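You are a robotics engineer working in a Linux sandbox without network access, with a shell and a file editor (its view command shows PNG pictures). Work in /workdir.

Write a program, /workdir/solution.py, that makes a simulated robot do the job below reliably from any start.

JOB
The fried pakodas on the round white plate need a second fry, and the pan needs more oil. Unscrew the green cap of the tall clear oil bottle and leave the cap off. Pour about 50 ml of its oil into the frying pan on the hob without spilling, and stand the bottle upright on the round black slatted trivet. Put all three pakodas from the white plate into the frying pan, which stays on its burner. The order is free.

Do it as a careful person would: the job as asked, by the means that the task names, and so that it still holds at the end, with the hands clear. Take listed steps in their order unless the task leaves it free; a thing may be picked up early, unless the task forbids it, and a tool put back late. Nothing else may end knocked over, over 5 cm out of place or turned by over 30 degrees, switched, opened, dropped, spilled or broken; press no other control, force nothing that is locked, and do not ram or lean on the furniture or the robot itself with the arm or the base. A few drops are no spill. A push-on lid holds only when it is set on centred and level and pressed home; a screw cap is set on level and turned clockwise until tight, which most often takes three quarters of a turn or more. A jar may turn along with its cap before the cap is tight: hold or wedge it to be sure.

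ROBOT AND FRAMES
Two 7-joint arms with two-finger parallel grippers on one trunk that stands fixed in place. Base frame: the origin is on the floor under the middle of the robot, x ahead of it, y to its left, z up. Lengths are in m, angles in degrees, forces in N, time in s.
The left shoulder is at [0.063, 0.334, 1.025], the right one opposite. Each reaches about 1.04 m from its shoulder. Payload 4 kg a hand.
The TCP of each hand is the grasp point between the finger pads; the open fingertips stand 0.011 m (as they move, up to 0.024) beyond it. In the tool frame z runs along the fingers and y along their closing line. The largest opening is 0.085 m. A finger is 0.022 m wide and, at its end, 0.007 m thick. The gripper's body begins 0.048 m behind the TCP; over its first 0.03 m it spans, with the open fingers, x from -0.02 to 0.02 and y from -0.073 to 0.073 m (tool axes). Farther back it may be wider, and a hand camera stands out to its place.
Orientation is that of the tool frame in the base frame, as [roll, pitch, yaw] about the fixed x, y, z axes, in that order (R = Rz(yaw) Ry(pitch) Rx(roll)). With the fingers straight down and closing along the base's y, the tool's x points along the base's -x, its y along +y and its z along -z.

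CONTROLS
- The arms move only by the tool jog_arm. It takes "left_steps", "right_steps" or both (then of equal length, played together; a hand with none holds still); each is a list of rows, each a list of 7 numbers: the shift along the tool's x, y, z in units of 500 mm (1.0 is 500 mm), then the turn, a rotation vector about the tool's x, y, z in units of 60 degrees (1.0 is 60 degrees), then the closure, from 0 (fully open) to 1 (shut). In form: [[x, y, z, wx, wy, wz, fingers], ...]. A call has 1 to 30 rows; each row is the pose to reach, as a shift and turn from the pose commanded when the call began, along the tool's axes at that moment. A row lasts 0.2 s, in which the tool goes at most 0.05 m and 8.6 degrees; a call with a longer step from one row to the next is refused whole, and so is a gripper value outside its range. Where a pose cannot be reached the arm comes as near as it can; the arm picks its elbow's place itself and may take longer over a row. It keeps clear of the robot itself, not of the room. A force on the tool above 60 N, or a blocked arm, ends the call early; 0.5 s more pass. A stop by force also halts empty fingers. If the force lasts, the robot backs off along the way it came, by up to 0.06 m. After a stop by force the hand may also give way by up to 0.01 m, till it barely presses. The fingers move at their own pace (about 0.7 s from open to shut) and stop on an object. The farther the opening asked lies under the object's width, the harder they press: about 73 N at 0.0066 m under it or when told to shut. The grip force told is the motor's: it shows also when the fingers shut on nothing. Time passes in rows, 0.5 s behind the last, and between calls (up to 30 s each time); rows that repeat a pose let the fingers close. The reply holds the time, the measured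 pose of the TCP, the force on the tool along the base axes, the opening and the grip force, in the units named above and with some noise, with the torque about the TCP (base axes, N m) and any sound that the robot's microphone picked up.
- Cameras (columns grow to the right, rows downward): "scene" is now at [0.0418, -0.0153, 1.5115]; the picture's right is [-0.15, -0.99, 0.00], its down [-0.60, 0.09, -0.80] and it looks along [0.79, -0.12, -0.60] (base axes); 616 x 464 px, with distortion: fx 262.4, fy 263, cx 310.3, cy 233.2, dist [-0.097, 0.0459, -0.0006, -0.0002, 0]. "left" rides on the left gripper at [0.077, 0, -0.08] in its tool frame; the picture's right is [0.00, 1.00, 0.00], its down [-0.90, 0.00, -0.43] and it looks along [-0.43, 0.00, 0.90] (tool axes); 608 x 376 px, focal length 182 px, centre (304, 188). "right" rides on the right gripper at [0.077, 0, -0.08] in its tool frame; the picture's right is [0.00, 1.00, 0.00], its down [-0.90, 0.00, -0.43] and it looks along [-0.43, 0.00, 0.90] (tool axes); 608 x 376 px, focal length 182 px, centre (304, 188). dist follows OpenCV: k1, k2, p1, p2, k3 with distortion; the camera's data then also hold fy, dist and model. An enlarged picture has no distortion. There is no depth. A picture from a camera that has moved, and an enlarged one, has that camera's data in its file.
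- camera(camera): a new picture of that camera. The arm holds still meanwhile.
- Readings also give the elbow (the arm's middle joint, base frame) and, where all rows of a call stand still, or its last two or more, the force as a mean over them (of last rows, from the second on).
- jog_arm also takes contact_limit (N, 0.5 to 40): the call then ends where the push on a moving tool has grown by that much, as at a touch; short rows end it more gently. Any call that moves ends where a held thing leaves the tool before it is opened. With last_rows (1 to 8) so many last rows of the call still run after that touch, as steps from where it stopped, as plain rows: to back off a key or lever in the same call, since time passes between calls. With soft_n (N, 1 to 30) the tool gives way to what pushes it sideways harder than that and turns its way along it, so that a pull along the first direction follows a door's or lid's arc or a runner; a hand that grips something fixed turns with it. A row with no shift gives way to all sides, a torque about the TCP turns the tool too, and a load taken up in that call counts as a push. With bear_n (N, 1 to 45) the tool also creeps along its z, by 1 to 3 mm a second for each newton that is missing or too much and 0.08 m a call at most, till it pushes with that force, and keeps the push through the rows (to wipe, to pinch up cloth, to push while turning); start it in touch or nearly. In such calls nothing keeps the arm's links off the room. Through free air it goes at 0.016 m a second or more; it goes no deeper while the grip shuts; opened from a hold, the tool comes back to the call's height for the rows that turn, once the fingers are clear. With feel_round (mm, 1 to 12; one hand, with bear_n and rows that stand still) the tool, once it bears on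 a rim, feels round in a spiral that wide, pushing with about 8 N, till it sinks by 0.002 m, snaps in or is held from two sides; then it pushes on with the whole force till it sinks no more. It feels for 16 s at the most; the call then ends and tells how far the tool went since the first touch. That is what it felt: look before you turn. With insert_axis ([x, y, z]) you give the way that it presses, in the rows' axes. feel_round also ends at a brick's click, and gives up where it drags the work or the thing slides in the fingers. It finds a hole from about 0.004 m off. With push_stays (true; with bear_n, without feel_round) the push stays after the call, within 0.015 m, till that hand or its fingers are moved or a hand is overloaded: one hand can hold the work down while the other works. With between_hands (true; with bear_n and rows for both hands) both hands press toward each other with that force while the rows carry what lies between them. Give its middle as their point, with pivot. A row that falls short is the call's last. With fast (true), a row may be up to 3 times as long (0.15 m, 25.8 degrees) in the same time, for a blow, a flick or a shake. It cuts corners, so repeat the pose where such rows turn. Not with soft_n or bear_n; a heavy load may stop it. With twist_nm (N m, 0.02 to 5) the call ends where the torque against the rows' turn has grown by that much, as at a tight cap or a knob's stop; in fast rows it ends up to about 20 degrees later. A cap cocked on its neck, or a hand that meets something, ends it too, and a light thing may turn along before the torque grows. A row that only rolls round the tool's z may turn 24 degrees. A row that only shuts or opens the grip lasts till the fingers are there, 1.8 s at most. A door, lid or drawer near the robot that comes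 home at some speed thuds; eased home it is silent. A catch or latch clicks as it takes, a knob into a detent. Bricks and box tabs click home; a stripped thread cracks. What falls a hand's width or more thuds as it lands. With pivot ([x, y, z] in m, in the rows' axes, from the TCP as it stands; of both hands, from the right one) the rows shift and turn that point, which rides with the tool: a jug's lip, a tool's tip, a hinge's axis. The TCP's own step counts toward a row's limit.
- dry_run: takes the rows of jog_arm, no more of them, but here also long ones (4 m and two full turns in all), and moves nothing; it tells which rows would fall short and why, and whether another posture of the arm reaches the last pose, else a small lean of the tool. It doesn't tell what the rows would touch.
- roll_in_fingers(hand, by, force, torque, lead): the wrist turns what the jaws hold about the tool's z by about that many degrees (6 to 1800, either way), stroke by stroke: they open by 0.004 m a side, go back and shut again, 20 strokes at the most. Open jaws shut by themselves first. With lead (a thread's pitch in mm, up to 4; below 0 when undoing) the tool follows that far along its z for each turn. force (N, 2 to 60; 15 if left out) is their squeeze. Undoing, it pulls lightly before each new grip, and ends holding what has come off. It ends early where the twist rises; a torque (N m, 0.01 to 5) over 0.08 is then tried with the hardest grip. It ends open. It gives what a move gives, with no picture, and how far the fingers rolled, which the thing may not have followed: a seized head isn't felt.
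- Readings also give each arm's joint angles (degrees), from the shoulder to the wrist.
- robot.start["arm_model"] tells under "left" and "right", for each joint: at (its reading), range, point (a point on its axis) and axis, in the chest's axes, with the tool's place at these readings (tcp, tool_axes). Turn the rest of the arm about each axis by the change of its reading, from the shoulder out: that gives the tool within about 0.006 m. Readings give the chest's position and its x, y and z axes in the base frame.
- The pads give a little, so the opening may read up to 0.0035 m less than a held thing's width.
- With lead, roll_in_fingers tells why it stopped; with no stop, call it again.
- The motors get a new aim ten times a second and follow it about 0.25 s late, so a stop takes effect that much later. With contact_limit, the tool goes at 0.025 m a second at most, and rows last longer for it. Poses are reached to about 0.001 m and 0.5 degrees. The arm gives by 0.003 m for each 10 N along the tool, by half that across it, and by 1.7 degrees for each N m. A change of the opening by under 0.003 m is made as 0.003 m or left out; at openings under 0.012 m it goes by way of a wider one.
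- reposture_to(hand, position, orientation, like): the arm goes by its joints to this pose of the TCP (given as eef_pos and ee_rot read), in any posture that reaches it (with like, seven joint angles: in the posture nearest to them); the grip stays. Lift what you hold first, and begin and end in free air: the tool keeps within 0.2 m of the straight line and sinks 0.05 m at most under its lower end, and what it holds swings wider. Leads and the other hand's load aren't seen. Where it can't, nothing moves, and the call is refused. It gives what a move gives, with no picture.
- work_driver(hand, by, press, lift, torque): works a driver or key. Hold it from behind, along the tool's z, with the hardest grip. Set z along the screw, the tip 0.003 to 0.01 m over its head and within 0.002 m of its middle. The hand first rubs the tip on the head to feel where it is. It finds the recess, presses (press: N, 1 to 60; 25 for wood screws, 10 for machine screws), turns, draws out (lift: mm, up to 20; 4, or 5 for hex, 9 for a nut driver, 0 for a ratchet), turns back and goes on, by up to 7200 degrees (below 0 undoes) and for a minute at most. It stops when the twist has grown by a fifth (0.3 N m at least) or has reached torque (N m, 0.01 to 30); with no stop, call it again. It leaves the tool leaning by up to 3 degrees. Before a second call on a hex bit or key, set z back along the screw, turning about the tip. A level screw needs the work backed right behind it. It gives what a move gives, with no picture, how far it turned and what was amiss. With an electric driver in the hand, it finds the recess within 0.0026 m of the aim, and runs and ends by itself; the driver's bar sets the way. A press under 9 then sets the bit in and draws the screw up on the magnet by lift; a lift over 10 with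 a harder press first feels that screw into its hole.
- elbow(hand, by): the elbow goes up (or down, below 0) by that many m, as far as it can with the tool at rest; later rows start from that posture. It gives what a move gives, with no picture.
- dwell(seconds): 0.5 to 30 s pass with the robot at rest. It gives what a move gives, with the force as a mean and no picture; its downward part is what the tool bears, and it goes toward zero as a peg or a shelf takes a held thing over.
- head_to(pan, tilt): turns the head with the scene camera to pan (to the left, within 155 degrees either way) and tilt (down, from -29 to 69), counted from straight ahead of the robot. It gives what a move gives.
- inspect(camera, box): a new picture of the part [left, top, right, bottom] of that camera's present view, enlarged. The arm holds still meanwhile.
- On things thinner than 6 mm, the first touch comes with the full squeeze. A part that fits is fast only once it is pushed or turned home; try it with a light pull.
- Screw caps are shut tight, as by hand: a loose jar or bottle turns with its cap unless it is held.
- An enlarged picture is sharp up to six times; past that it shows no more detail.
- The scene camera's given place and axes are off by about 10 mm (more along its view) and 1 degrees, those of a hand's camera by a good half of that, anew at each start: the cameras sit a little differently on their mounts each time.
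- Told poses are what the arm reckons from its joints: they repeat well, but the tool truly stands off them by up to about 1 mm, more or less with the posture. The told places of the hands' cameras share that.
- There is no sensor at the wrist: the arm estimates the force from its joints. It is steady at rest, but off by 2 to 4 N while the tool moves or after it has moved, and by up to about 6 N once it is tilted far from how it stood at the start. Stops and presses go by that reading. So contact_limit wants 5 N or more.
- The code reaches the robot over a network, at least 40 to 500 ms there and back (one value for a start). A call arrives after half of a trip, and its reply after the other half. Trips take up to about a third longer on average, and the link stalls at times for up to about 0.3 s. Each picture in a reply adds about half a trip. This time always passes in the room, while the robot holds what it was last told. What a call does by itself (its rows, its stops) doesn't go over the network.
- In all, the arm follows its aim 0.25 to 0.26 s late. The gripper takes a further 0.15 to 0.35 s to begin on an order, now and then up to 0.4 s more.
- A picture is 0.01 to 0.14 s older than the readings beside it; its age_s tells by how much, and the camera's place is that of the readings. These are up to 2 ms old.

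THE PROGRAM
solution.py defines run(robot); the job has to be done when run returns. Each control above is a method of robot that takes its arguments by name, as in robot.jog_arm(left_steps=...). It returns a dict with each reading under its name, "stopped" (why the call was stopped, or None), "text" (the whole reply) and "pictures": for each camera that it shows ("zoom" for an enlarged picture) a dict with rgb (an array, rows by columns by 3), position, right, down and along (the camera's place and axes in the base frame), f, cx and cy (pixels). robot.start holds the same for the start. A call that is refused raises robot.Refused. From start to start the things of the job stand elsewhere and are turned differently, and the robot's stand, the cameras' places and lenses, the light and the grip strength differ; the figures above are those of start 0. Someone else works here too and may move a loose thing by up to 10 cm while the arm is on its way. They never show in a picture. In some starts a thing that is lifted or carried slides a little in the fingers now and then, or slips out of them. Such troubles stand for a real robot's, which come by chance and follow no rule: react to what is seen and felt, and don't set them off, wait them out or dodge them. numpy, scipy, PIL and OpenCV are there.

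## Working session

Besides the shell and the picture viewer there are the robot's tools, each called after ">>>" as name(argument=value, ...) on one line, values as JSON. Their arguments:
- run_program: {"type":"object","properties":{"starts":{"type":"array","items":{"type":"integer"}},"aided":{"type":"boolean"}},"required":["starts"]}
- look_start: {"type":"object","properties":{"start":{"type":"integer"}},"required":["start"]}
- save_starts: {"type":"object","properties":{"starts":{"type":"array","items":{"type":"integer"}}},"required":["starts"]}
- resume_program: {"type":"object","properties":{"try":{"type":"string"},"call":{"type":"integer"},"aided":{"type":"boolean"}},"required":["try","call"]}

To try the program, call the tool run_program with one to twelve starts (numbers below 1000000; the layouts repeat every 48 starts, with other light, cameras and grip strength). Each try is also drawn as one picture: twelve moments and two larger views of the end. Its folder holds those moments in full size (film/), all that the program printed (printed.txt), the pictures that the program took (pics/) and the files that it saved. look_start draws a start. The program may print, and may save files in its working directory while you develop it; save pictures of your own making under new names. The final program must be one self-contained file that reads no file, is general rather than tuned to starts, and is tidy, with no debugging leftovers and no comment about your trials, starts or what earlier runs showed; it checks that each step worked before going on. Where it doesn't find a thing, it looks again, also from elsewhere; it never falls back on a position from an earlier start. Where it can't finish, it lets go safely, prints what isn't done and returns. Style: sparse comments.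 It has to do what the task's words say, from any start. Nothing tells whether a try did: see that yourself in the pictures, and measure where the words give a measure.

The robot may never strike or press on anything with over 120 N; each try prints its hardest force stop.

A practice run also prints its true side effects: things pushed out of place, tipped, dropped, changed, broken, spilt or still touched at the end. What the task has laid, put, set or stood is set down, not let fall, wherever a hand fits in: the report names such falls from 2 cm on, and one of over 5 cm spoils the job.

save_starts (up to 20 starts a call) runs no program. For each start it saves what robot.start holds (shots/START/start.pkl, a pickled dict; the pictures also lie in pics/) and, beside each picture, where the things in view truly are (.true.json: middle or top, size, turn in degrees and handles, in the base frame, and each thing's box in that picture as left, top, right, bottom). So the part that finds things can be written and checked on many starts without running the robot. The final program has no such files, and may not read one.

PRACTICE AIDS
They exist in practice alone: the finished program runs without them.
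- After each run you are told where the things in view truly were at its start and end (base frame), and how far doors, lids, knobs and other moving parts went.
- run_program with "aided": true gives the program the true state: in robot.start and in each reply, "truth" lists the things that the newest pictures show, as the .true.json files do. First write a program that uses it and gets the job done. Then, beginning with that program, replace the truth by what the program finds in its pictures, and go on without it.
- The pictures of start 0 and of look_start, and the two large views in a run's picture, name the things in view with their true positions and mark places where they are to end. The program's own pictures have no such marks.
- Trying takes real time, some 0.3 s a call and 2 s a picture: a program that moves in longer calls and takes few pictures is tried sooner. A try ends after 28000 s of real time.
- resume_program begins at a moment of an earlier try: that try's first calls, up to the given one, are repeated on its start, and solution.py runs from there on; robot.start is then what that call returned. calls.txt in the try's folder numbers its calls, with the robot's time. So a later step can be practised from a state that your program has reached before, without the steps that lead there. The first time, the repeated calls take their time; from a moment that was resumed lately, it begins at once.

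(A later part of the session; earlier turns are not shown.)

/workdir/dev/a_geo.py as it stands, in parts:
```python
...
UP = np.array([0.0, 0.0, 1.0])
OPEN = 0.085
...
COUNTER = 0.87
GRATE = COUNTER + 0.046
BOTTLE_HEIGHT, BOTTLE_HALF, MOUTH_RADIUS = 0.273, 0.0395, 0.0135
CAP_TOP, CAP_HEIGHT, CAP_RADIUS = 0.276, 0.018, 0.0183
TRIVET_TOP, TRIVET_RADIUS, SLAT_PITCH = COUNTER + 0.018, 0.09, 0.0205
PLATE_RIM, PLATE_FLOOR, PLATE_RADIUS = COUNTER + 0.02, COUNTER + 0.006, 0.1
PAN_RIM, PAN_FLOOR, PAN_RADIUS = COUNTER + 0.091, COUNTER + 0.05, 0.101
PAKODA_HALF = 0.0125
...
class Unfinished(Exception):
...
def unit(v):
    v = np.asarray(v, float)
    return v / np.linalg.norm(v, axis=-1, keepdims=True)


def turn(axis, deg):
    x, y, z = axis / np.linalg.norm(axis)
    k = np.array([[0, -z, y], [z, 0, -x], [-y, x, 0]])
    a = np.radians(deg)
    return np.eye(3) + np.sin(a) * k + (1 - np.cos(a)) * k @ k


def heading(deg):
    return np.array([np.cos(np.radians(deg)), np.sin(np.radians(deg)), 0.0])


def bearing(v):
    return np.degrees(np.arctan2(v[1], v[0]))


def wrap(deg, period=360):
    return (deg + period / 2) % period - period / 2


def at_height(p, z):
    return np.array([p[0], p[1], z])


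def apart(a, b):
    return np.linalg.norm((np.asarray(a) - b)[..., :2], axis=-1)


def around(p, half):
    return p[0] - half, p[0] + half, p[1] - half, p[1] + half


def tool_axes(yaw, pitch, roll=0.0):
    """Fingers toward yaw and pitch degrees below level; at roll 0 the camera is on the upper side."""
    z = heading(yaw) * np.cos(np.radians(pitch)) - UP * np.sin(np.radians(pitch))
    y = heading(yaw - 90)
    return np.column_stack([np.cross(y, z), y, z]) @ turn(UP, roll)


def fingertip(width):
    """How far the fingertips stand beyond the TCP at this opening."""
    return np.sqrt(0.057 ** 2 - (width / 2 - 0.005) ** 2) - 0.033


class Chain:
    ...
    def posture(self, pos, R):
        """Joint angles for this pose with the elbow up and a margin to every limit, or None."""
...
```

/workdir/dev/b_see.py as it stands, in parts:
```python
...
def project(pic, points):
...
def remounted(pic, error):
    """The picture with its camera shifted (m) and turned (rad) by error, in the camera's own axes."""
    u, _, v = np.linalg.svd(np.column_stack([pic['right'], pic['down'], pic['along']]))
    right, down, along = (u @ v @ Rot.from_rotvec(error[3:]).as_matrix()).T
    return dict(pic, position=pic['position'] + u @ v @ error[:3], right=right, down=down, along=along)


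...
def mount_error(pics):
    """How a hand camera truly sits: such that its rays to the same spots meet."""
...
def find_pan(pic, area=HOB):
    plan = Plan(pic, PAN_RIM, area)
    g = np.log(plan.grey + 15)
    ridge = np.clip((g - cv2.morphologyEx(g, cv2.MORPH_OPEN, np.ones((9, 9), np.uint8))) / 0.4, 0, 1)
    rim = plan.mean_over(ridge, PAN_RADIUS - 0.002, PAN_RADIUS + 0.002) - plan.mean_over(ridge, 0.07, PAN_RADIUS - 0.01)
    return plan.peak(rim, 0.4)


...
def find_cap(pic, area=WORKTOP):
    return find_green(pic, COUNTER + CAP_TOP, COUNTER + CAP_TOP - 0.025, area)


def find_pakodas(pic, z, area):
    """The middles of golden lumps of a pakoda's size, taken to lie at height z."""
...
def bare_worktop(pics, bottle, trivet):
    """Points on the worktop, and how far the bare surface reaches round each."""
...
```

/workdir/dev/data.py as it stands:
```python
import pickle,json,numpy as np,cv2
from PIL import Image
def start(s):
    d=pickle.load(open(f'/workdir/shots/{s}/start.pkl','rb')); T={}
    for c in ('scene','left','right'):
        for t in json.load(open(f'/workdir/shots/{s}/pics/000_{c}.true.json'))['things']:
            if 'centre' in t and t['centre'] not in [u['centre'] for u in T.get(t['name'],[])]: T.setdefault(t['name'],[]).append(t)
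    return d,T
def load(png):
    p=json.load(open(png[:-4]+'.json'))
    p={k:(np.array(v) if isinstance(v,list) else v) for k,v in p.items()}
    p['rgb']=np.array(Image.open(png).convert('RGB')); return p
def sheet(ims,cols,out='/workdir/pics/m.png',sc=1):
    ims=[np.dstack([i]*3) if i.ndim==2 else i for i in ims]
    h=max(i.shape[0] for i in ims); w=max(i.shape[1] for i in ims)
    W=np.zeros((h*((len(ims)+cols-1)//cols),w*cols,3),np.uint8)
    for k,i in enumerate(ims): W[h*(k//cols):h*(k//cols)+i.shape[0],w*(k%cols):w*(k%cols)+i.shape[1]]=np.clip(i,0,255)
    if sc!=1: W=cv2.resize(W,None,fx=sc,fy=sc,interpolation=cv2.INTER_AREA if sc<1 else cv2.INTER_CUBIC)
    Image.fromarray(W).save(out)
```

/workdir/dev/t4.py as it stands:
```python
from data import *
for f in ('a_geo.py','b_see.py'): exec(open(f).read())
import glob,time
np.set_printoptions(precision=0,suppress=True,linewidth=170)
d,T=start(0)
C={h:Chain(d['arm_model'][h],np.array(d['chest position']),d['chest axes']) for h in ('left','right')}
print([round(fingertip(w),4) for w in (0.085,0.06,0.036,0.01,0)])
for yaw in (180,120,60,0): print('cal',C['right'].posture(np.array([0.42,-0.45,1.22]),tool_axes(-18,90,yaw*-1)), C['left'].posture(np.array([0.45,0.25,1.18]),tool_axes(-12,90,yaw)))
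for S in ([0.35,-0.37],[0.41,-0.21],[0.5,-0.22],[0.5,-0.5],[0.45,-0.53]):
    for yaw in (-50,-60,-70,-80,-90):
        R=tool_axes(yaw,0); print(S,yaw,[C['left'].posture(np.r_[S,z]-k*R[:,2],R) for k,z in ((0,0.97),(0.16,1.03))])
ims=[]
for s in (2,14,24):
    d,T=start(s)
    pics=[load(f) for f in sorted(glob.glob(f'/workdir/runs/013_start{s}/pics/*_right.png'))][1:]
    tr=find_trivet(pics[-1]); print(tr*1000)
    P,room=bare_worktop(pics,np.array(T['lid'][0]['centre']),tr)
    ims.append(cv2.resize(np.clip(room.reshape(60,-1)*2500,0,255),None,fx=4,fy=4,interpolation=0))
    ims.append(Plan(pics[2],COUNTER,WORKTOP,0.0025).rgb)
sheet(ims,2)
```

View /workdir/pics/m.png

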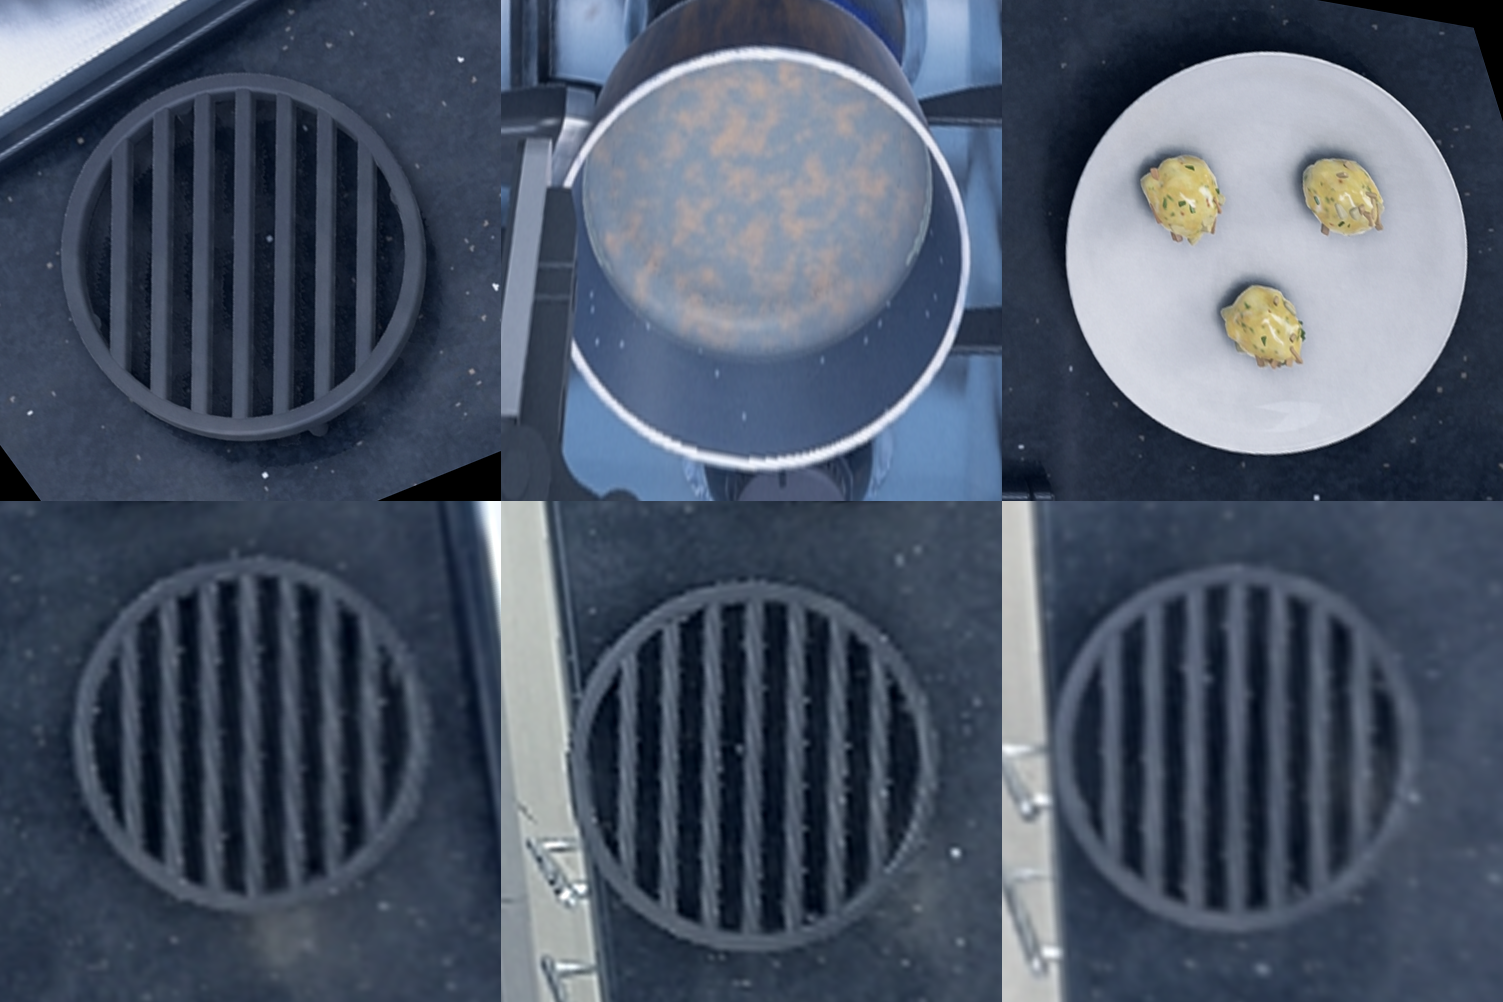

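```bash
cd /workdir/dev; cat > c_arm.py <<'E'
# ---------------------------------------------------------------- the robot

class Link:
    def __init__(self, robot):
        self.robot = robot
        self.now = robot.start
        self.truth = {}  #DEV
        self.note_truth(robot.start)  #DEV

    def note_truth(self, reply):  #DEV
        for name in {t['name'] for t in reply.get('truth') or []}:  #DEV
            self.truth[name] = [t for t in reply['truth'] if t['name'] == name and 'centre' in t] or self.truth.get(name)  #DEV

    def call(self, name, **args):
        reply = getattr(self.robot, name)(**args)
        if 'left_eef_pos' in reply:
            self.now = reply
        self.count = getattr(self, 'count', 0) + 1  #DEV
        self.note_truth(reply)  #DEV
        odd = {k: v for k, v in reply.items() if not k.startswith(('left_', 'right_', 'chest', 'head', 'left joints', 'right joints', 'stopped', 'taken', 'enlarged')) and k not in ('t', 'text', 'pictures', 'truth') and 'times' not in k}  #DEV
        if odd or reply.get('stopped'): log('   !', name, str(reply.get('stopped'))[:150], odd)  #DEV
        return reply

    def picture(self, camera):
        return self.call('camera', camera=camera)['pictures'][camera]


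class Arm:
    def __init__(self, link, hand):
        start = link.robot.start
        self.link, self.hand = link, hand
        self.chain = Chain(start['arm_model'][hand], np.array(start['chest position']), start['chest axes'])
        self.asked = OPEN
        self.mount = np.zeros(6)

    def reading(self, name):
        return self.link.now[f'{self.hand}_{name}']

    @property
    def pos(self):
        return np.array(self.reading('eef_pos'))

    @property
    def axes(self):
        return Rot.from_euler('xyz', self.reading('ee_rot'), degrees=True).as_matrix()

    @property
    def width(self):
        return self.reading('grip_width')

    @property
    def squeeze(self):
        return self.reading('gripper_force')

    def yaw_to(self, p):
        return bearing(p - self.chain.shoulder)

    def reaches(self, pos, R):
        return self.chain.posture(pos, R) is not None

    def go(self, pos, R):
        """Through free air to this pose, with the elbow up."""
        like = self.chain.posture(pos, R)
        if like is None:
            raise Unfinished(f'the {self.hand} hand cannot reach {np.round(pos, 2)}')
        yaw = bearing(R[:, 0]) if abs(R[2, 0]) < 0.9999 else bearing(R[:, 1]) - 90
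        rest = turn(UP, -yaw) @ R
        angles = np.degrees([np.arctan2(-rest[1, 2], rest[1, 1]), np.arctan2(-rest[2, 0], rest[0, 0])]).tolist() + [float(yaw)]
        try:
            self.link.call('reposture_to', hand=self.hand, position=pos.tolist(), orientation=angles, like=like.tolist())
        except self.link.robot.Refused as why:
            log('   ! refused', why, pos, like)  #DEV
            self.move(pos, R)
        if np.linalg.norm(self.pos - pos) > 0.02:
            raise Unfinished(f'the {self.hand} hand did not get to {np.round(pos, 2)}')

    def play(self, poses, **options):
        """Run through the poses, one a row. False if the call was stopped."""
        for i in range(0, len(poses), 30):
            p0, R0 = self.pos, self.axes
            rows = [(R0.T @ (p - p0) / 0.5).tolist() + (Rot.from_matrix(R0.T @ R).as_rotvec(degrees=True) / 60).tolist()
                    + [float(1 - self.asked / OPEN)] for p, R in poses[i:i + 30]]
            if self.link.call('jog_arm', **{self.hand + '_steps': rows}, **options)['stopped']:
                return False
        return True

    def move(self, pos=None, R=None, step=0.03, angle=6.0, **options):
        """In a straight line, by at most step metres and angle degrees a row."""
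        p0, R0 = self.pos, self.axes
        shift = np.zeros(3) if pos is None else pos - p0
        swing = np.zeros(3) if R is None else Rot.from_matrix(R0.T @ R).as_rotvec()
        n = int(np.ceil(max(np.linalg.norm(shift) / step, np.degrees(np.linalg.norm(swing)) / angle, 1)))
        shares = np.arange(1, n + 1) / n
        if n > 2 and 'contact_limit' not in options:
            shares = np.cumsum([0.35, 0.65] + [1] * (n - 2) + [0.65, 0.35]) / n
        return self.play([(p0 + s * shift, R0 @ Rot.from_rotvec(s * swing).as_matrix()) for s in shares], **options)

    def settle(self, pos, R):
        for _ in range(2):
            if np.linalg.norm(self.pos - pos) > 0.0008 or Rot.from_matrix(self.axes.T @ R).magnitude() > 0.008:
                self.move(pos, R, step=0.01, angle=3)

    def feel_to(self, pos, R=None, step=0.005, limit=7):
        """Slowly toward pos. False if something is in the way."""
        return self.move(pos, R, step=step, contact_limit=limit) or np.linalg.norm(self.pos - pos) < 0.002

    def set_down(self, z):
        """Lower what is held till it stands, which is expected with the TCP at z. False if it meets nothing."""
        for _ in range(3):
            before = self.pos[2]
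            if self.move(at_height(self.pos, z - 0.012), step=0.002, contact_limit=7):
                return False
            if self.pos[2] < z + 0.002 or before - self.pos[2] < 0.002:
                break
        return True

    def grip(self, width):
        """Ask for this opening; a small change is made by way of a wider one."""
        widths = [width] if abs(width - self.asked) > 0.0032 or width == self.asked else [max(width, self.asked) + 0.0035, width]
        self.asked = width
        rows = [[0.0] * 6 + [float(1 - min(w, OPEN) / OPEN)] for w in widths + [width]]
        self.link.call('jog_arm', **{self.hand + '_steps': rows})

    def look(self):
        return remounted(self.link.picture(self.hand), self.mount)

    def zoom(self, pic, point, half):
        """A new, enlarged picture of what lies within half metres of this point in pic."""
        h, w = pic['rgb'].shape[:2]
        dy = float(np.clip(half * pic['f'] / max((point - pic['position']) @ pic['along'], 0.05), h / 12, h / 2))
        dx = dy * w / h
        u, v = np.clip(project(pic, point), [dx, dy], [w - dx, h - dy])
        reply = self.link.call('inspect', camera=self.hand, box=[int(u - dx), int(v - dy), int(u + dx), int(v + dy)])
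        return remounted(reply['pictures']['zoom'], self.mount)

    def calibrate(self, place, toward):
        """Look down from this place with the hand turned several ways; returns the pictures."""
        yaw = self.yaw_to(place)
        side = np.sign(self.chain.at[6]) * -np.sign(self.chain.axis[6, 2])
        poses = [(place, tool_axes(yaw, 90, side * roll)) for roll in (135, 70, 0, -70)]
        poses.append((place + 0.13 * heading(toward), tool_axes(toward, 58)))
        pics = []
        for pos, R in poses:
            self.go(pos, R)
            pics.append(self.link.picture(self.hand))
        self.mount = mount_error(pics)
        log(self.hand, 'mount', self.mount * 1000)  #DEV
        return [remounted(p, self.mount) for p in pics]


E
cat > d_job.py <<'E'
# ---------------------------------------------------------------- the job

PAN_SLOTS = ((0.018, -0.03), (0.018, 0.03), (-0.035, 0.0))
CAP_GRIP = COUNTER + CAP_TOP - CAP_HEIGHT + fingertip(2 * CAP_RADIUS)
BODY_GRIP, BODY_DEPTH = 0.1, 0.002
LIP = np.array([BOTTLE_HEIGHT - BODY_GRIP, MOUTH_RADIUS, -BODY_DEPTH])
LEFT_POST, RIGHT_POST = np.array([0.45, 0.25, 1.16]), np.array([0.42, -0.42, 1.235])
POUR_YAW = -10


class Job:
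    def __init__(self, robot):
        self.link = Link(robot)
        self.left, self.right = Arm(self.link, 'left'), Arm(self.link, 'right')
        self.pan = self.plate = self.trivet = self.cap = None
        self.in_pan = []

    def check(self, tag, name, p, offset=(0, 0)):  #DEV
        ts = self.link.truth.get(name)  #DEV
        if p is None or not ts: return log(tag, p)  #DEV
        t = min(ts, key=lambda t: apart(t['centre'], p))  #DEV
        log(tag, p, 'err mm', ((p - t['centre'])[:2] - offset) * 1000, 'true', t['centre'], t.get('yaw'), t.get('tilt'))  #DEV

    def search(self, what, find, pics):
        """Find a thing in these pictures, else with the head turned several ways."""
        for pic in pics:
            found = find(pic)
            if found is not None:
                return found
        for pan, tilt in ((-5, 42), (-35, 48), (25, 48), (-5, 62)):
            self.link.call('head_to', pan=pan, tilt=tilt)
            found = find(self.link.picture('scene'))
            if found is not None:
                return found
        raise Unfinished(f'the {what} is not to be seen')

    def survey(self):
        self.link.call('head_to', pan=-5, tilt=42)
        self.right_views = self.right.calibrate(RIGHT_POST, 25)
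        self.right.go(RIGHT_POST, tool_axes(self.right.yaw_to(RIGHT_POST), 90))
        left_views = self.left.calibrate(LEFT_POST, -35)
        self.pan = self.search('pan', find_pan, left_views[::-1] + self.right_views[::-1])
        self.plate = self.search('white plate', find_plate, left_views)
        self.trivet = self.search('trivet', find_trivet, left_views[::-1] + self.right_views)
        self.check('pan', 'frying pan', self.pan, (0.034, 0.076)); self.check('plate', 'side plate', self.plate); self.check('trivet', 'trivet', self.trivet)  #DEV

    # -- pakodas

    def move_pakodas(self):
        for _ in range(8):
            if len(self.in_pan) >= 3:
                return
            lumps = self.waiting_pakodas()
            if lumps and self.pick_pakoda(lumps):
                self.place_pakoda()
        if len(self.in_pan) < 3:
            raise Unfinished(f'{len(self.in_pan)} of the 3 pakodas are in the pan')

    def waiting_pakodas(self):
        arm = self.left
        arm.move(at_height(self.plate, 1.05), tool_axes(arm.yaw_to(self.plate), 90))
        arm.grip(OPEN)
        pic = arm.look()
        self.plate = self.search('white plate', find_plate, [pic])
        lumps = find_pakodas(pic, PLATE_FLOOR + PAKODA_HALF, around(self.plate, 0.13))
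        log('lumps', len(lumps))  #DEV
        return lumps

    def closing_yaw(self, lump, others):
        """The turn of the hand that keeps the fingers off the plate's rising rim and the other pakodas."""
        straight = self.left.yaw_to(self.pan)

        def cost(yaw):
            fingers = [lump + s * 0.031 * heading(yaw + 90) for s in (-1, 1)]
            rim = max(apart(f, self.plate) for f in fingers) if apart(lump, self.plate) < PLATE_RADIUS else 0
            crowding = sum(max(0, 0.04 - apart(f, o)) for f in fingers for o in others)
            return rim + 5 * crowding + 5e-5 * abs(yaw - straight)

        return min(straight + np.arange(-90, 91, 10), key=cost)

    def pick_pakoda(self, lumps):
        arm = self.left
        lump, *others = sorted(lumps, key=lambda p: apart(p, self.pan))
        R = tool_axes(self.closing_yaw(lump, others), 90)
        arm.grip(0.056)
        arm.move(lump + 0.065 * UP, R)
        for height in (0.065, None):
            near = [p for p in find_pakodas(arm.look(), lump[2], around(lump, 0.05)) if apart(p, lump) < 0.015]
            if not near:
                arm.move(arm.pos + 0.06 * UP)
                return False
            lump = near[0]
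            self.check(' lump', 'pakoda', lump)  #DEV
            grasp = lump + (fingertip(0.033) - 0.007) * UP
            if height:
                arm.move(grasp + 0.025 * UP, R)
                arm.feel_to(grasp, R, limit=6)
        arm.settle(grasp, R)
        asked = 0.04
        while asked > 0.02:
            arm.grip(asked)
            log('  grip %.4f' % asked, arm.width, arm.squeeze)  #DEV
            if arm.squeeze > 2.5:
                break
            asked -= 0.001 if arm.squeeze > 0.8 else 0.0015
        self.held_at = arm.axes.T @ (lump - arm.pos) * [1, 0, 1]
        if arm.squeeze > 1 and arm.move(arm.pos + 0.02 * UP, step=0.008) and arm.squeeze > 0.7:
            return True
        arm.grip(0.056)
        arm.move(arm.pos + 0.06 * UP)
        return False

    def pan_poses(self):
        """The hand's pose for setting a pakoda on the next free place in the pan."""
        arm = self.left
        yaw = arm.yaw_to(self.pan)
        slots = [at_height(self.pan, PAN_FLOOR + 0.02) + a * heading(yaw) + b * heading(yaw + 90) for a, b in PAN_SLOTS]
        slot = max(slots, key=lambda s: min([0.04] + [apart(s, p) for p in self.in_pan]))
        for pitch in range(75, 29, -3):
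            R = tool_axes(yaw, pitch)
            pos = slot - R @ self.held_at
            if arm.reaches(pos, R) and arm.reaches(pos + 0.06 * UP, R):
                return pos, R
        raise Unfinished('the pan is out of reach')

    def place_pakoda(self):
        arm = self.left
        pos, R = self.pan_poses()
        back = -unit(at_height(R[:, 2], 0))
        held = (arm.move(at_height(arm.pos, PAN_RIM + 0.03), step=0.015)
                and arm.move(pos + 0.06 * UP + 0.04 * back, R, step=0.025, angle=5) and arm.squeeze > 0.7)
        log(' over pan', held, arm.width, arm.squeeze, arm.reading('joint angles'))  #DEV
        if held:
            pan = find_pan(arm.look(), around(self.pan, 0.25))
            self.check(' pan', 'frying pan', pan, (0.034, 0.076))  #DEV
            if pan is not None and apart(pan, self.pan) > 0.008:
                self.pan = pan
                pos, R = self.pan_poses()
            arm.move(pos + 0.035 * UP, R, step=0.015)
            arm.feel_to(pos, R, limit=6)
            arm.look(); log(' release', arm.pos - pos, arm.squeeze, [t['foot_top_z'] for t in self.link.truth.get('pakoda') or []])  #DEV
            arm.grip(arm.width + 0.01)
        arm.move(arm.pos + 0.05 * UP, step=0.015)
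        arm.move(pos + 0.11 * UP + 0.09 * back, R)
        arm.grip(OPEN)
        self.count_in_pan(arm)

    def count_in_pan(self, arm):
        pic = arm.zoom(arm.look(), self.pan, 0.12)
        pan = find_pan(pic, around(self.pan, 0.15))
        self.pan = self.pan if pan is None else pan
        self.in_pan = [p for p in find_pakodas(pic, PAN_FLOOR + 0.016, around(self.pan, 0.11)) if apart(p, self.pan) < 0.085]
        log('in pan', [(p - self.pan)[:2] * 1000 for p in self.in_pan], [(t['foot_top_z'], t['tilt']) for t in self.link.truth.get('pakoda') or []])  #DEV

    # -- getting hold of the bottle

    def cap_axes(self, cap):
        """The steepest way for the right hand to come at the cap."""
        grasp = at_height(cap, CAP_GRIP)
        for pitch in range(90, 44, -5):
            R = tool_axes(self.right.yaw_to(cap), pitch)
            if self.right.reaches(grasp, R) and self.right.reaches(grasp + 0.05 * UP, R):
                return R
        raise Unfinished('the bottle is out of reach')

    def side_yaw(self, foot):
        """The direction from which the left hand best takes a bottle that stands here, or None."""
        for yaw in (-70, -60, -80, -90, -50, -100, -110, -120):
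            R = tool_axes(yaw, 0)
            grasp = foot + BODY_GRIP * UP
            back = grasp - 0.15 * R[:, 2] + 0.04 * UP
            if self.left.reaches(grasp, R) and self.left.reaches(back, R) and (back - 0.31 * R[:, 2])[0] > 0.22:
                return yaw
        return None

    def fit_to_open(self, p):
        reach = apart(p, self.right.chain.shoulder)
        return 0.26 < reach < 0.48 and self.side_yaw(at_height(p, COUNTER)) is not None

    def sight_cap(self):
        arm = self.right
        pic = arm.look()
        cap = find_cap(pic)
        return None if cap is None else find_cap(arm.zoom(pic, cap - 0.012 * UP, 0.04), around(cap, 0.03))

    def grip_cap(self):
        """Shut the right hand on the cap of the standing bottle."""
        arm = self.right
        for _ in range(5):
            R = self.cap_axes(self.cap)
            over = at_height(self.cap, CAP_GRIP + 0.05)
            arm.move(at_height(arm.pos, max(arm.pos[2], over[2])))
            arm.move(at_height(over, arm.pos[2]) - 0.1 * at_height(R[:, 2], 0), R)
            arm.go(over, R)
            sights = []
            for roll in (90, -90):
                arm.move(over, R @ turn(UP, roll), angle=8)
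                sights.append(self.sight_cap())
                self.check(' cap', 'lid', sights[-1])  #DEV
            arm.go(over, R)
            last = self.sight_cap()
            self.check(' cap', 'lid', last)  #DEV
            if last is None:
                arm.move(RIGHT_POST, tool_axes(arm.yaw_to(RIGHT_POST), 90))
                self.cap = self.search('green cap', find_cap, [arm.look()])
                continue
            if any(s is None or apart(s, last) > 0.012 for s in sights) or apart(last, self.cap) > 0.025:
                self.cap = last
                continue
            self.cap = np.mean(sights, 0)
            grasp = at_height(self.cap, CAP_GRIP) - 0.012 * at_height(R[:, 2], 0)
            arm.move(grasp + 0.035 * UP, R)
            if arm.feel_to(grasp, R):
                last = self.sight_cap()
                self.check(' cap down', 'lid', last)  #DEV
                if last is not None and apart(last, self.cap) < 0.006:
                    arm.settle(grasp, R)
                    arm.grip(0)
                    log(' cap grip', arm.width, arm.squeeze, R[2, 2])  #DEV
                    if abs(arm.width - 2 * CAP_RADIUS) < 0.005:
                        return
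                    arm.grip(OPEN)
        raise Unfinished('the right hand got no hold of the cap')

    def bring_bottle_near(self):
        """Leave the right hand upright on the cap, with the bottle where both hands can work on it."""
        arm = self.right
        self.cap = self.search('green cap', find_cap, [arm.look()] + self.right_views)
        self.check('cap', 'lid', self.cap)  #DEV
        for _ in range(4):
            self.grip_cap()
            if arm.axes[2, 2] < -0.999 and self.fit_to_open(self.cap):
                return
            self.trivet = self.search('trivet', find_trivet, [arm.look()])
            points, room = bare_worktop(self.right_views + [arm.look()], self.cap, self.trivet)
            points = points[(room > 0.055) & (apart(points, arm.chain.shoulder) < 0.455)]
            spot = next((p for p in points[np.argsort(apart(points, self.cap))][:150] if self.fit_to_open(p)), None)
            if spot is None:
                raise Unfinished('there is no free place to open the bottle')
            shift = at_height(spot - self.cap, 0)
            log('carry', self.cap, 'to', spot)  #DEV
            clear = apart(self.cap + np.linspace(0, 1, 20)[:, None] * shift, self.trivet).min() > TRIVET_RADIUS + 0.05
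            start = arm.pos
            lift = (0.012 if clear else 0.035) * UP
            if arm.move(start + lift, step=0.005) and arm.move(start + lift + shift, step=0.012):
                arm.set_down(start[2])
            self.cap = self.cap + at_height(arm.pos - start, 0)
            log(' set', arm.pos - start)  #DEV
            arm.grip(OPEN)
            arm.move(arm.pos + 0.05 * UP, step=0.015)
        raise Unfinished('the bottle could not be brought within reach of both hands')

    def grip_body(self):
        """Turn the bottle by its cap till a flat side faces the left hand, and shut that hand on it."""
        left, right = self.left, self.right
        foot = at_height(right.pos, COUNTER)
        yaw = self.side_yaw(foot)
        R = tool_axes(yaw, 0)
        grasp = foot + BODY_GRIP * UP + BODY_DEPTH * R[:, 2]
        view = grasp - 0.15 * R[:, 2] + 0.04 * UP
        left.go(self.side_post(), tool_axes(-80, 0))
        left.move(view, R)
        for _ in range(4):
            pic = left.look()
            pic = left.zoom(pic, foot + 0.095 * UP, 0.075)
            log('true yaw', self.link.truth['sunflower oil bottle'], foot)  #DEV
            facing = self.link.truth['sunflower oil bottle'][0]['yaw']
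            skew = wrap(yaw - facing, 90)
            if abs(skew) < 2:
                break
            right.move(right.pos, turn(UP, skew) @ right.axes, angle=4)
        left.move(grasp - 0.06 * R[:, 2], R, step=0.02)
        left.settle(grasp - 0.06 * R[:, 2], R)
        left.look()  #DEV
        if not left.feel_to(grasp, R):
            raise Unfinished('blocked')
        left.grip(0)
        left.look(); log('body', left.width, left.squeeze, self.link.truth['sunflower oil bottle'], left.pos - grasp)  #DEV

    def side_post(self):
        return np.array([0.5, 0.0, 1.08])

    # -- the cap

    def take_cap_off(self):
        arm = self.right
        bottle = at_height(arm.pos, COUNTER)
        start = arm.pos
        for _ in range(3):
            reply = self.link.call('roll_in_fingers', hand='right', by=-720, force=40, torque=2.0, lead=-3)
            log('roll', arm.pos - start, arm.width, arm.squeeze, self.left.width, arm.reading('joint angles'))  #DEV
            if 'come off' in reply['text']:
                break
        arm.asked = 0
        if not arm.feel_to(start + 0.04 * UP, limit=12) or abs(arm.width - 2 * CAP_RADIUS) > 0.005:
            raise Unfinished('the cap did not come off')
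        points, room = bare_worktop(self.right_views, bottle, self.trivet)
        reach = apart(points, arm.chain.shoulder)
        away = (points - bottle) @ self.left.axes[:, 2]
        fit = (room > 0.04) & (apart(points, bottle) > 0.18) & (away > 0.08) & (apart(points, self.trivet) > 0.25) & (reach > 0.3) & (reach < 0.6)
        if not fit.any():
            raise Unfinished('there is no free place for the cap')
        spot = points[fit][np.argmin(apart(points[fit], bottle) - 2 * np.minimum(room[fit], 0.09))]
        log('cap spot', spot)  #DEV
        down = at_height(spot, COUNTER + fingertip(2 * CAP_RADIUS))
        R = tool_axes(arm.yaw_to(spot), 90)
        arm.move(at_height(bottle + 0.6 * (spot - bottle), arm.pos[2]), R, angle=8)
        arm.move(down + 0.22 * UP, R)
        arm.move(down + 0.015 * UP, R)
        arm.set_down(down[2])
        arm.look(); log('cap down', arm.pos - down, arm.width, self.link.truth.get('lid'))  #DEV
        arm.grip(0.06)
        arm.move(down + 0.22 * UP, R)
        arm.grip(OPEN)

    # -- pouring

    def pour_pose(self, tilt):
        """The left hand's pose with the bottle's lip over the pan, as low as is safe at this tilt."""
        R = tool_axes(POUR_YAW, 0, tilt)
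        along = np.linspace(0, BOTTLE_HEIGHT, 28)
        side = np.c_[along - BODY_GRIP, np.interp(along, [0.19, 0.245], [BOTTLE_HALF, CAP_RADIUS]), 0 * along]
        hand = [[x, y, z] for x in (-0.015, 0.015) for y, z in ((0.05, 0.01), (0.075, -0.04))]
        rim = (np.vstack([side, hand]) - LIP) @ R.T
        target = self.pan + 0.012 * heading(POUR_YAW + 90)
        floor = np.interp(apart(target + rim, self.pan), [PAN_RADIUS + 0.02, PAN_RADIUS + 0.06], [PAN_RIM, GRATE])
        return at_height(target, (floor - rim[:, 2]).max() + 0.025) - R @ LIP, R

    def tilt_to(self, start, end, rate=4.0):
        n = int(np.ceil(abs(end - start) / rate))
        return self.left.play([self.pour_pose(a) for a in np.linspace(start, end, n + 1)[1:]])

    def carry_to_pan(self):
        arm = self.left
        pos, R = self.pour_pose(0)
        arm.move(arm.pos + 0.02 * UP, step=0.006)
        arm.move(at_height(arm.pos, pos[2]), step=0.015)
        arm.move(pos, R, step=0.02, angle=3)
        arm.look(); log('at pan', arm.pos - pos, arm.width, self.link.truth['sunflower oil bottle'], arm.reading('joint angles'))  #DEV

    # -- the trivet

    def stand_bottle(self):
        arm, eye = self.left, self.right
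        self.trivet = self.search('trivet', find_trivet, [eye.look()])
        yaw = self.side_yaw(self.trivet)
        if yaw is None:
            raise Unfinished('the trivet is out of reach')
        R = tool_axes(yaw, 0)
        down = self.trivet + BODY_GRIP * UP + BODY_DEPTH * R[:, 2]
        arm.move(at_height(down, arm.pos[2]), R, step=0.02, angle=3)
        arm.move(down + 0.025 * UP, R, step=0.015)
        arm.settle(down + 0.025 * UP, R)
        eye.look(); self.link.picture('scene')  #DEV
        if not arm.set_down(down[2]):
            raise Unfinished('the bottle found no footing on the trivet')
        arm.look(); log('stood', arm.pos - down, self.link.truth['sunflower oil bottle'])  #DEV
        arm.grip(OPEN)
        arm.move(arm.pos - 0.07 * R[:, 2], step=0.006)
        arm.move(down - 0.15 * R[:, 2] + 0.04 * UP, R)
        pic = arm.look(); arm.zoom(pic, self.trivet + 0.095 * UP, 0.11); log('end', self.link.truth['sunflower oil bottle'], self.trivet)  #DEV


E
cat > dev_head.py <<'E'
_LOG = open('log.txt', 'w')  #DEV
_JOB = []  #DEV
def log(*a):  #DEV
    np.set_printoptions(precision=3, suppress=True, linewidth=200)  #DEV
    l = _JOB[0].link if _JOB else None  #DEV
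    print('[%s %s]' % (getattr(l, 'count', 0), l.now['t']) if l else '', *a, file=_LOG, flush=True)  #DEV
E
cat > e9.py <<'E'
def run(robot):
    job = Job(robot); _JOB.append(job)
    job.survey()
    job.move_pakodas()
    job.left.go(LEFT_POST, tool_axes(-12, 90))
    job.bring_bottle_near()
    job.grip_body()
    job.take_cap_off()
    job.right.go(RIGHT_POST, tool_axes(35, 60))
    job.carry_to_pan()
    job.tilt_to(0, 50); job.link.picture('scene'); job.right.look()
    log('tilted')
    job.tilt_to(50, 0)
    job.stand_bottle()
E
cat > mk.sh <<'E'
#!/bin/bash
cd /workdir/dev; cat a_geo.py dev_head.py b_see.py c_arm.py d_job.py "$@" > ../solution.py; python3 -m py_compile ../solution.py
E
./mk.sh e9.py; sed -i 's/reshape(60,-1)/reshape(61,-1)/' t4.py; python3 t4.py | tail -3
```

```text
[518.  28. 888.]
[ 497. -214.  888.]
[606. -35. 888.]
```

View /workdir/pics/m.png

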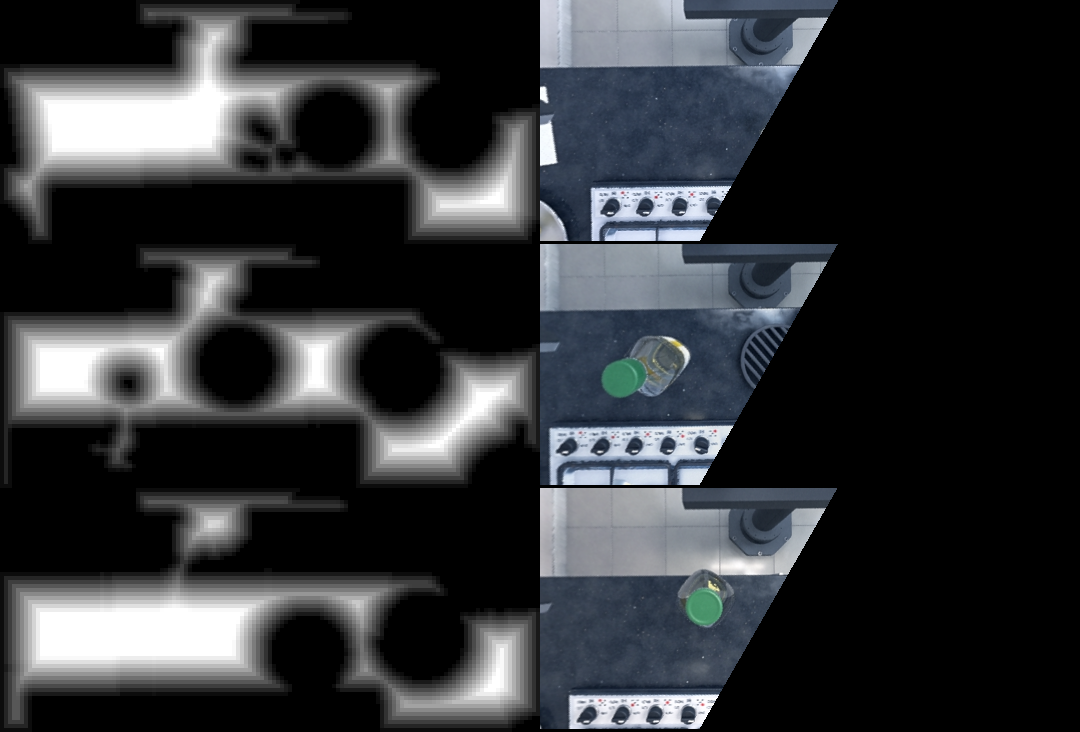

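>>> run_program(starts=[30], aided=true)

```text
start 30: the program crashed; ended at 279 s after 184 calls; force stops 0; side effects: pakoda broken; picture: runs/014_start30/film.png
truly, at the start (base frame, m): sunflower oil bottle middle [0.574, -0.466, 1.006], turned -38.0 degrees; frying pan middle [0.854, -0.126, 0.948], turned -114.0 degrees; trivet top [0.528, -0.073, 0.888], turned -82.0 degrees; pakoda middle [0.535, 0.27, 0.889], turned -90.0 degrees; pakoda middle [0.535, 0.19, 0.888], turned -90.0 degrees; pakoda middle [0.6, 0.23, 0.889], turned -90.0 degrees; lid middle [0.574, -0.466, 1.137], turned -38.0 degrees; trivet middle [0.528, -0.073, 0.879], turned -82.0 degrees
truly, at the end (base frame, m): sunflower oil bottle middle [0.574, -0.466, 1.006], turned -38.0 degrees; frying pan middle [0.854, -0.126, 0.948], turned -114.0 degrees; trivet top [0.528, -0.073, 0.888], turned -82.0 degrees; pakoda middle [0.535, 0.27, 0.889], turned -90.0 degrees; pakoda middle [0.575, 0.229, 0.888], turned -124.0 degrees; pakoda middle [0.902, -0.088, 0.932], turned -117.0 degrees; side plate middle [0.56, 0.23, 0.88], turned -90.0 degrees; lid middle [0.574, -0.466, 1.137], turned -38.0 degrees; batter bowl middle [0.83, 0.405, 0.911], turned -90.0 degrees; trivet middle [0.528, -0.073, 0.879], turned -82.0 degrees; large burner crown middle [0.876, -0.037, 0.895], turned -90.0 degrees; tablespoon middle [0.81, 0.55, 0.88], turned -8.0 degrees
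truly, parts that move: front left knob turns from 0 (shut) to 160 (open) degrees: 160 at the start, 160 to 160 on the way, 160 at the end; back left knob turns from 0 (shut) to 160 (open) degrees: 0 at the start, 0 to 0 on the way, 0 at the end; middle knob turns from 0 (shut) to 160 (open) degrees: 0 at the start, 0 to 0 on the way, 0 at the end; back right knob turns from 0 (shut) to 160 (open) degrees: 0 at the start, 0 to 0 on the way, 0 at the end; top drawer slides from 0 (shut) to 475 (open) mm: 0 at the start, 0 to 0 on the way, 0 at the end; left hob cupboard door turns from 0 (shut) to 108 (open) degrees: 0 at the start, 0 to 0 on the way, 0 at the end
Traceback (most recent call last):
  File "solution.py", line 890, in run
    job.move_pakodas()
    ~~~~~~~~~~~~~~~~^^
  File "solution.py", line 580, in move_pakodas
    raise Unfinished(f'{len(self.in_pan)} of the 3 pakodas are in the pan')
<run_path>.Unfinished: 1 of the 3 pakodas are in the pan
```

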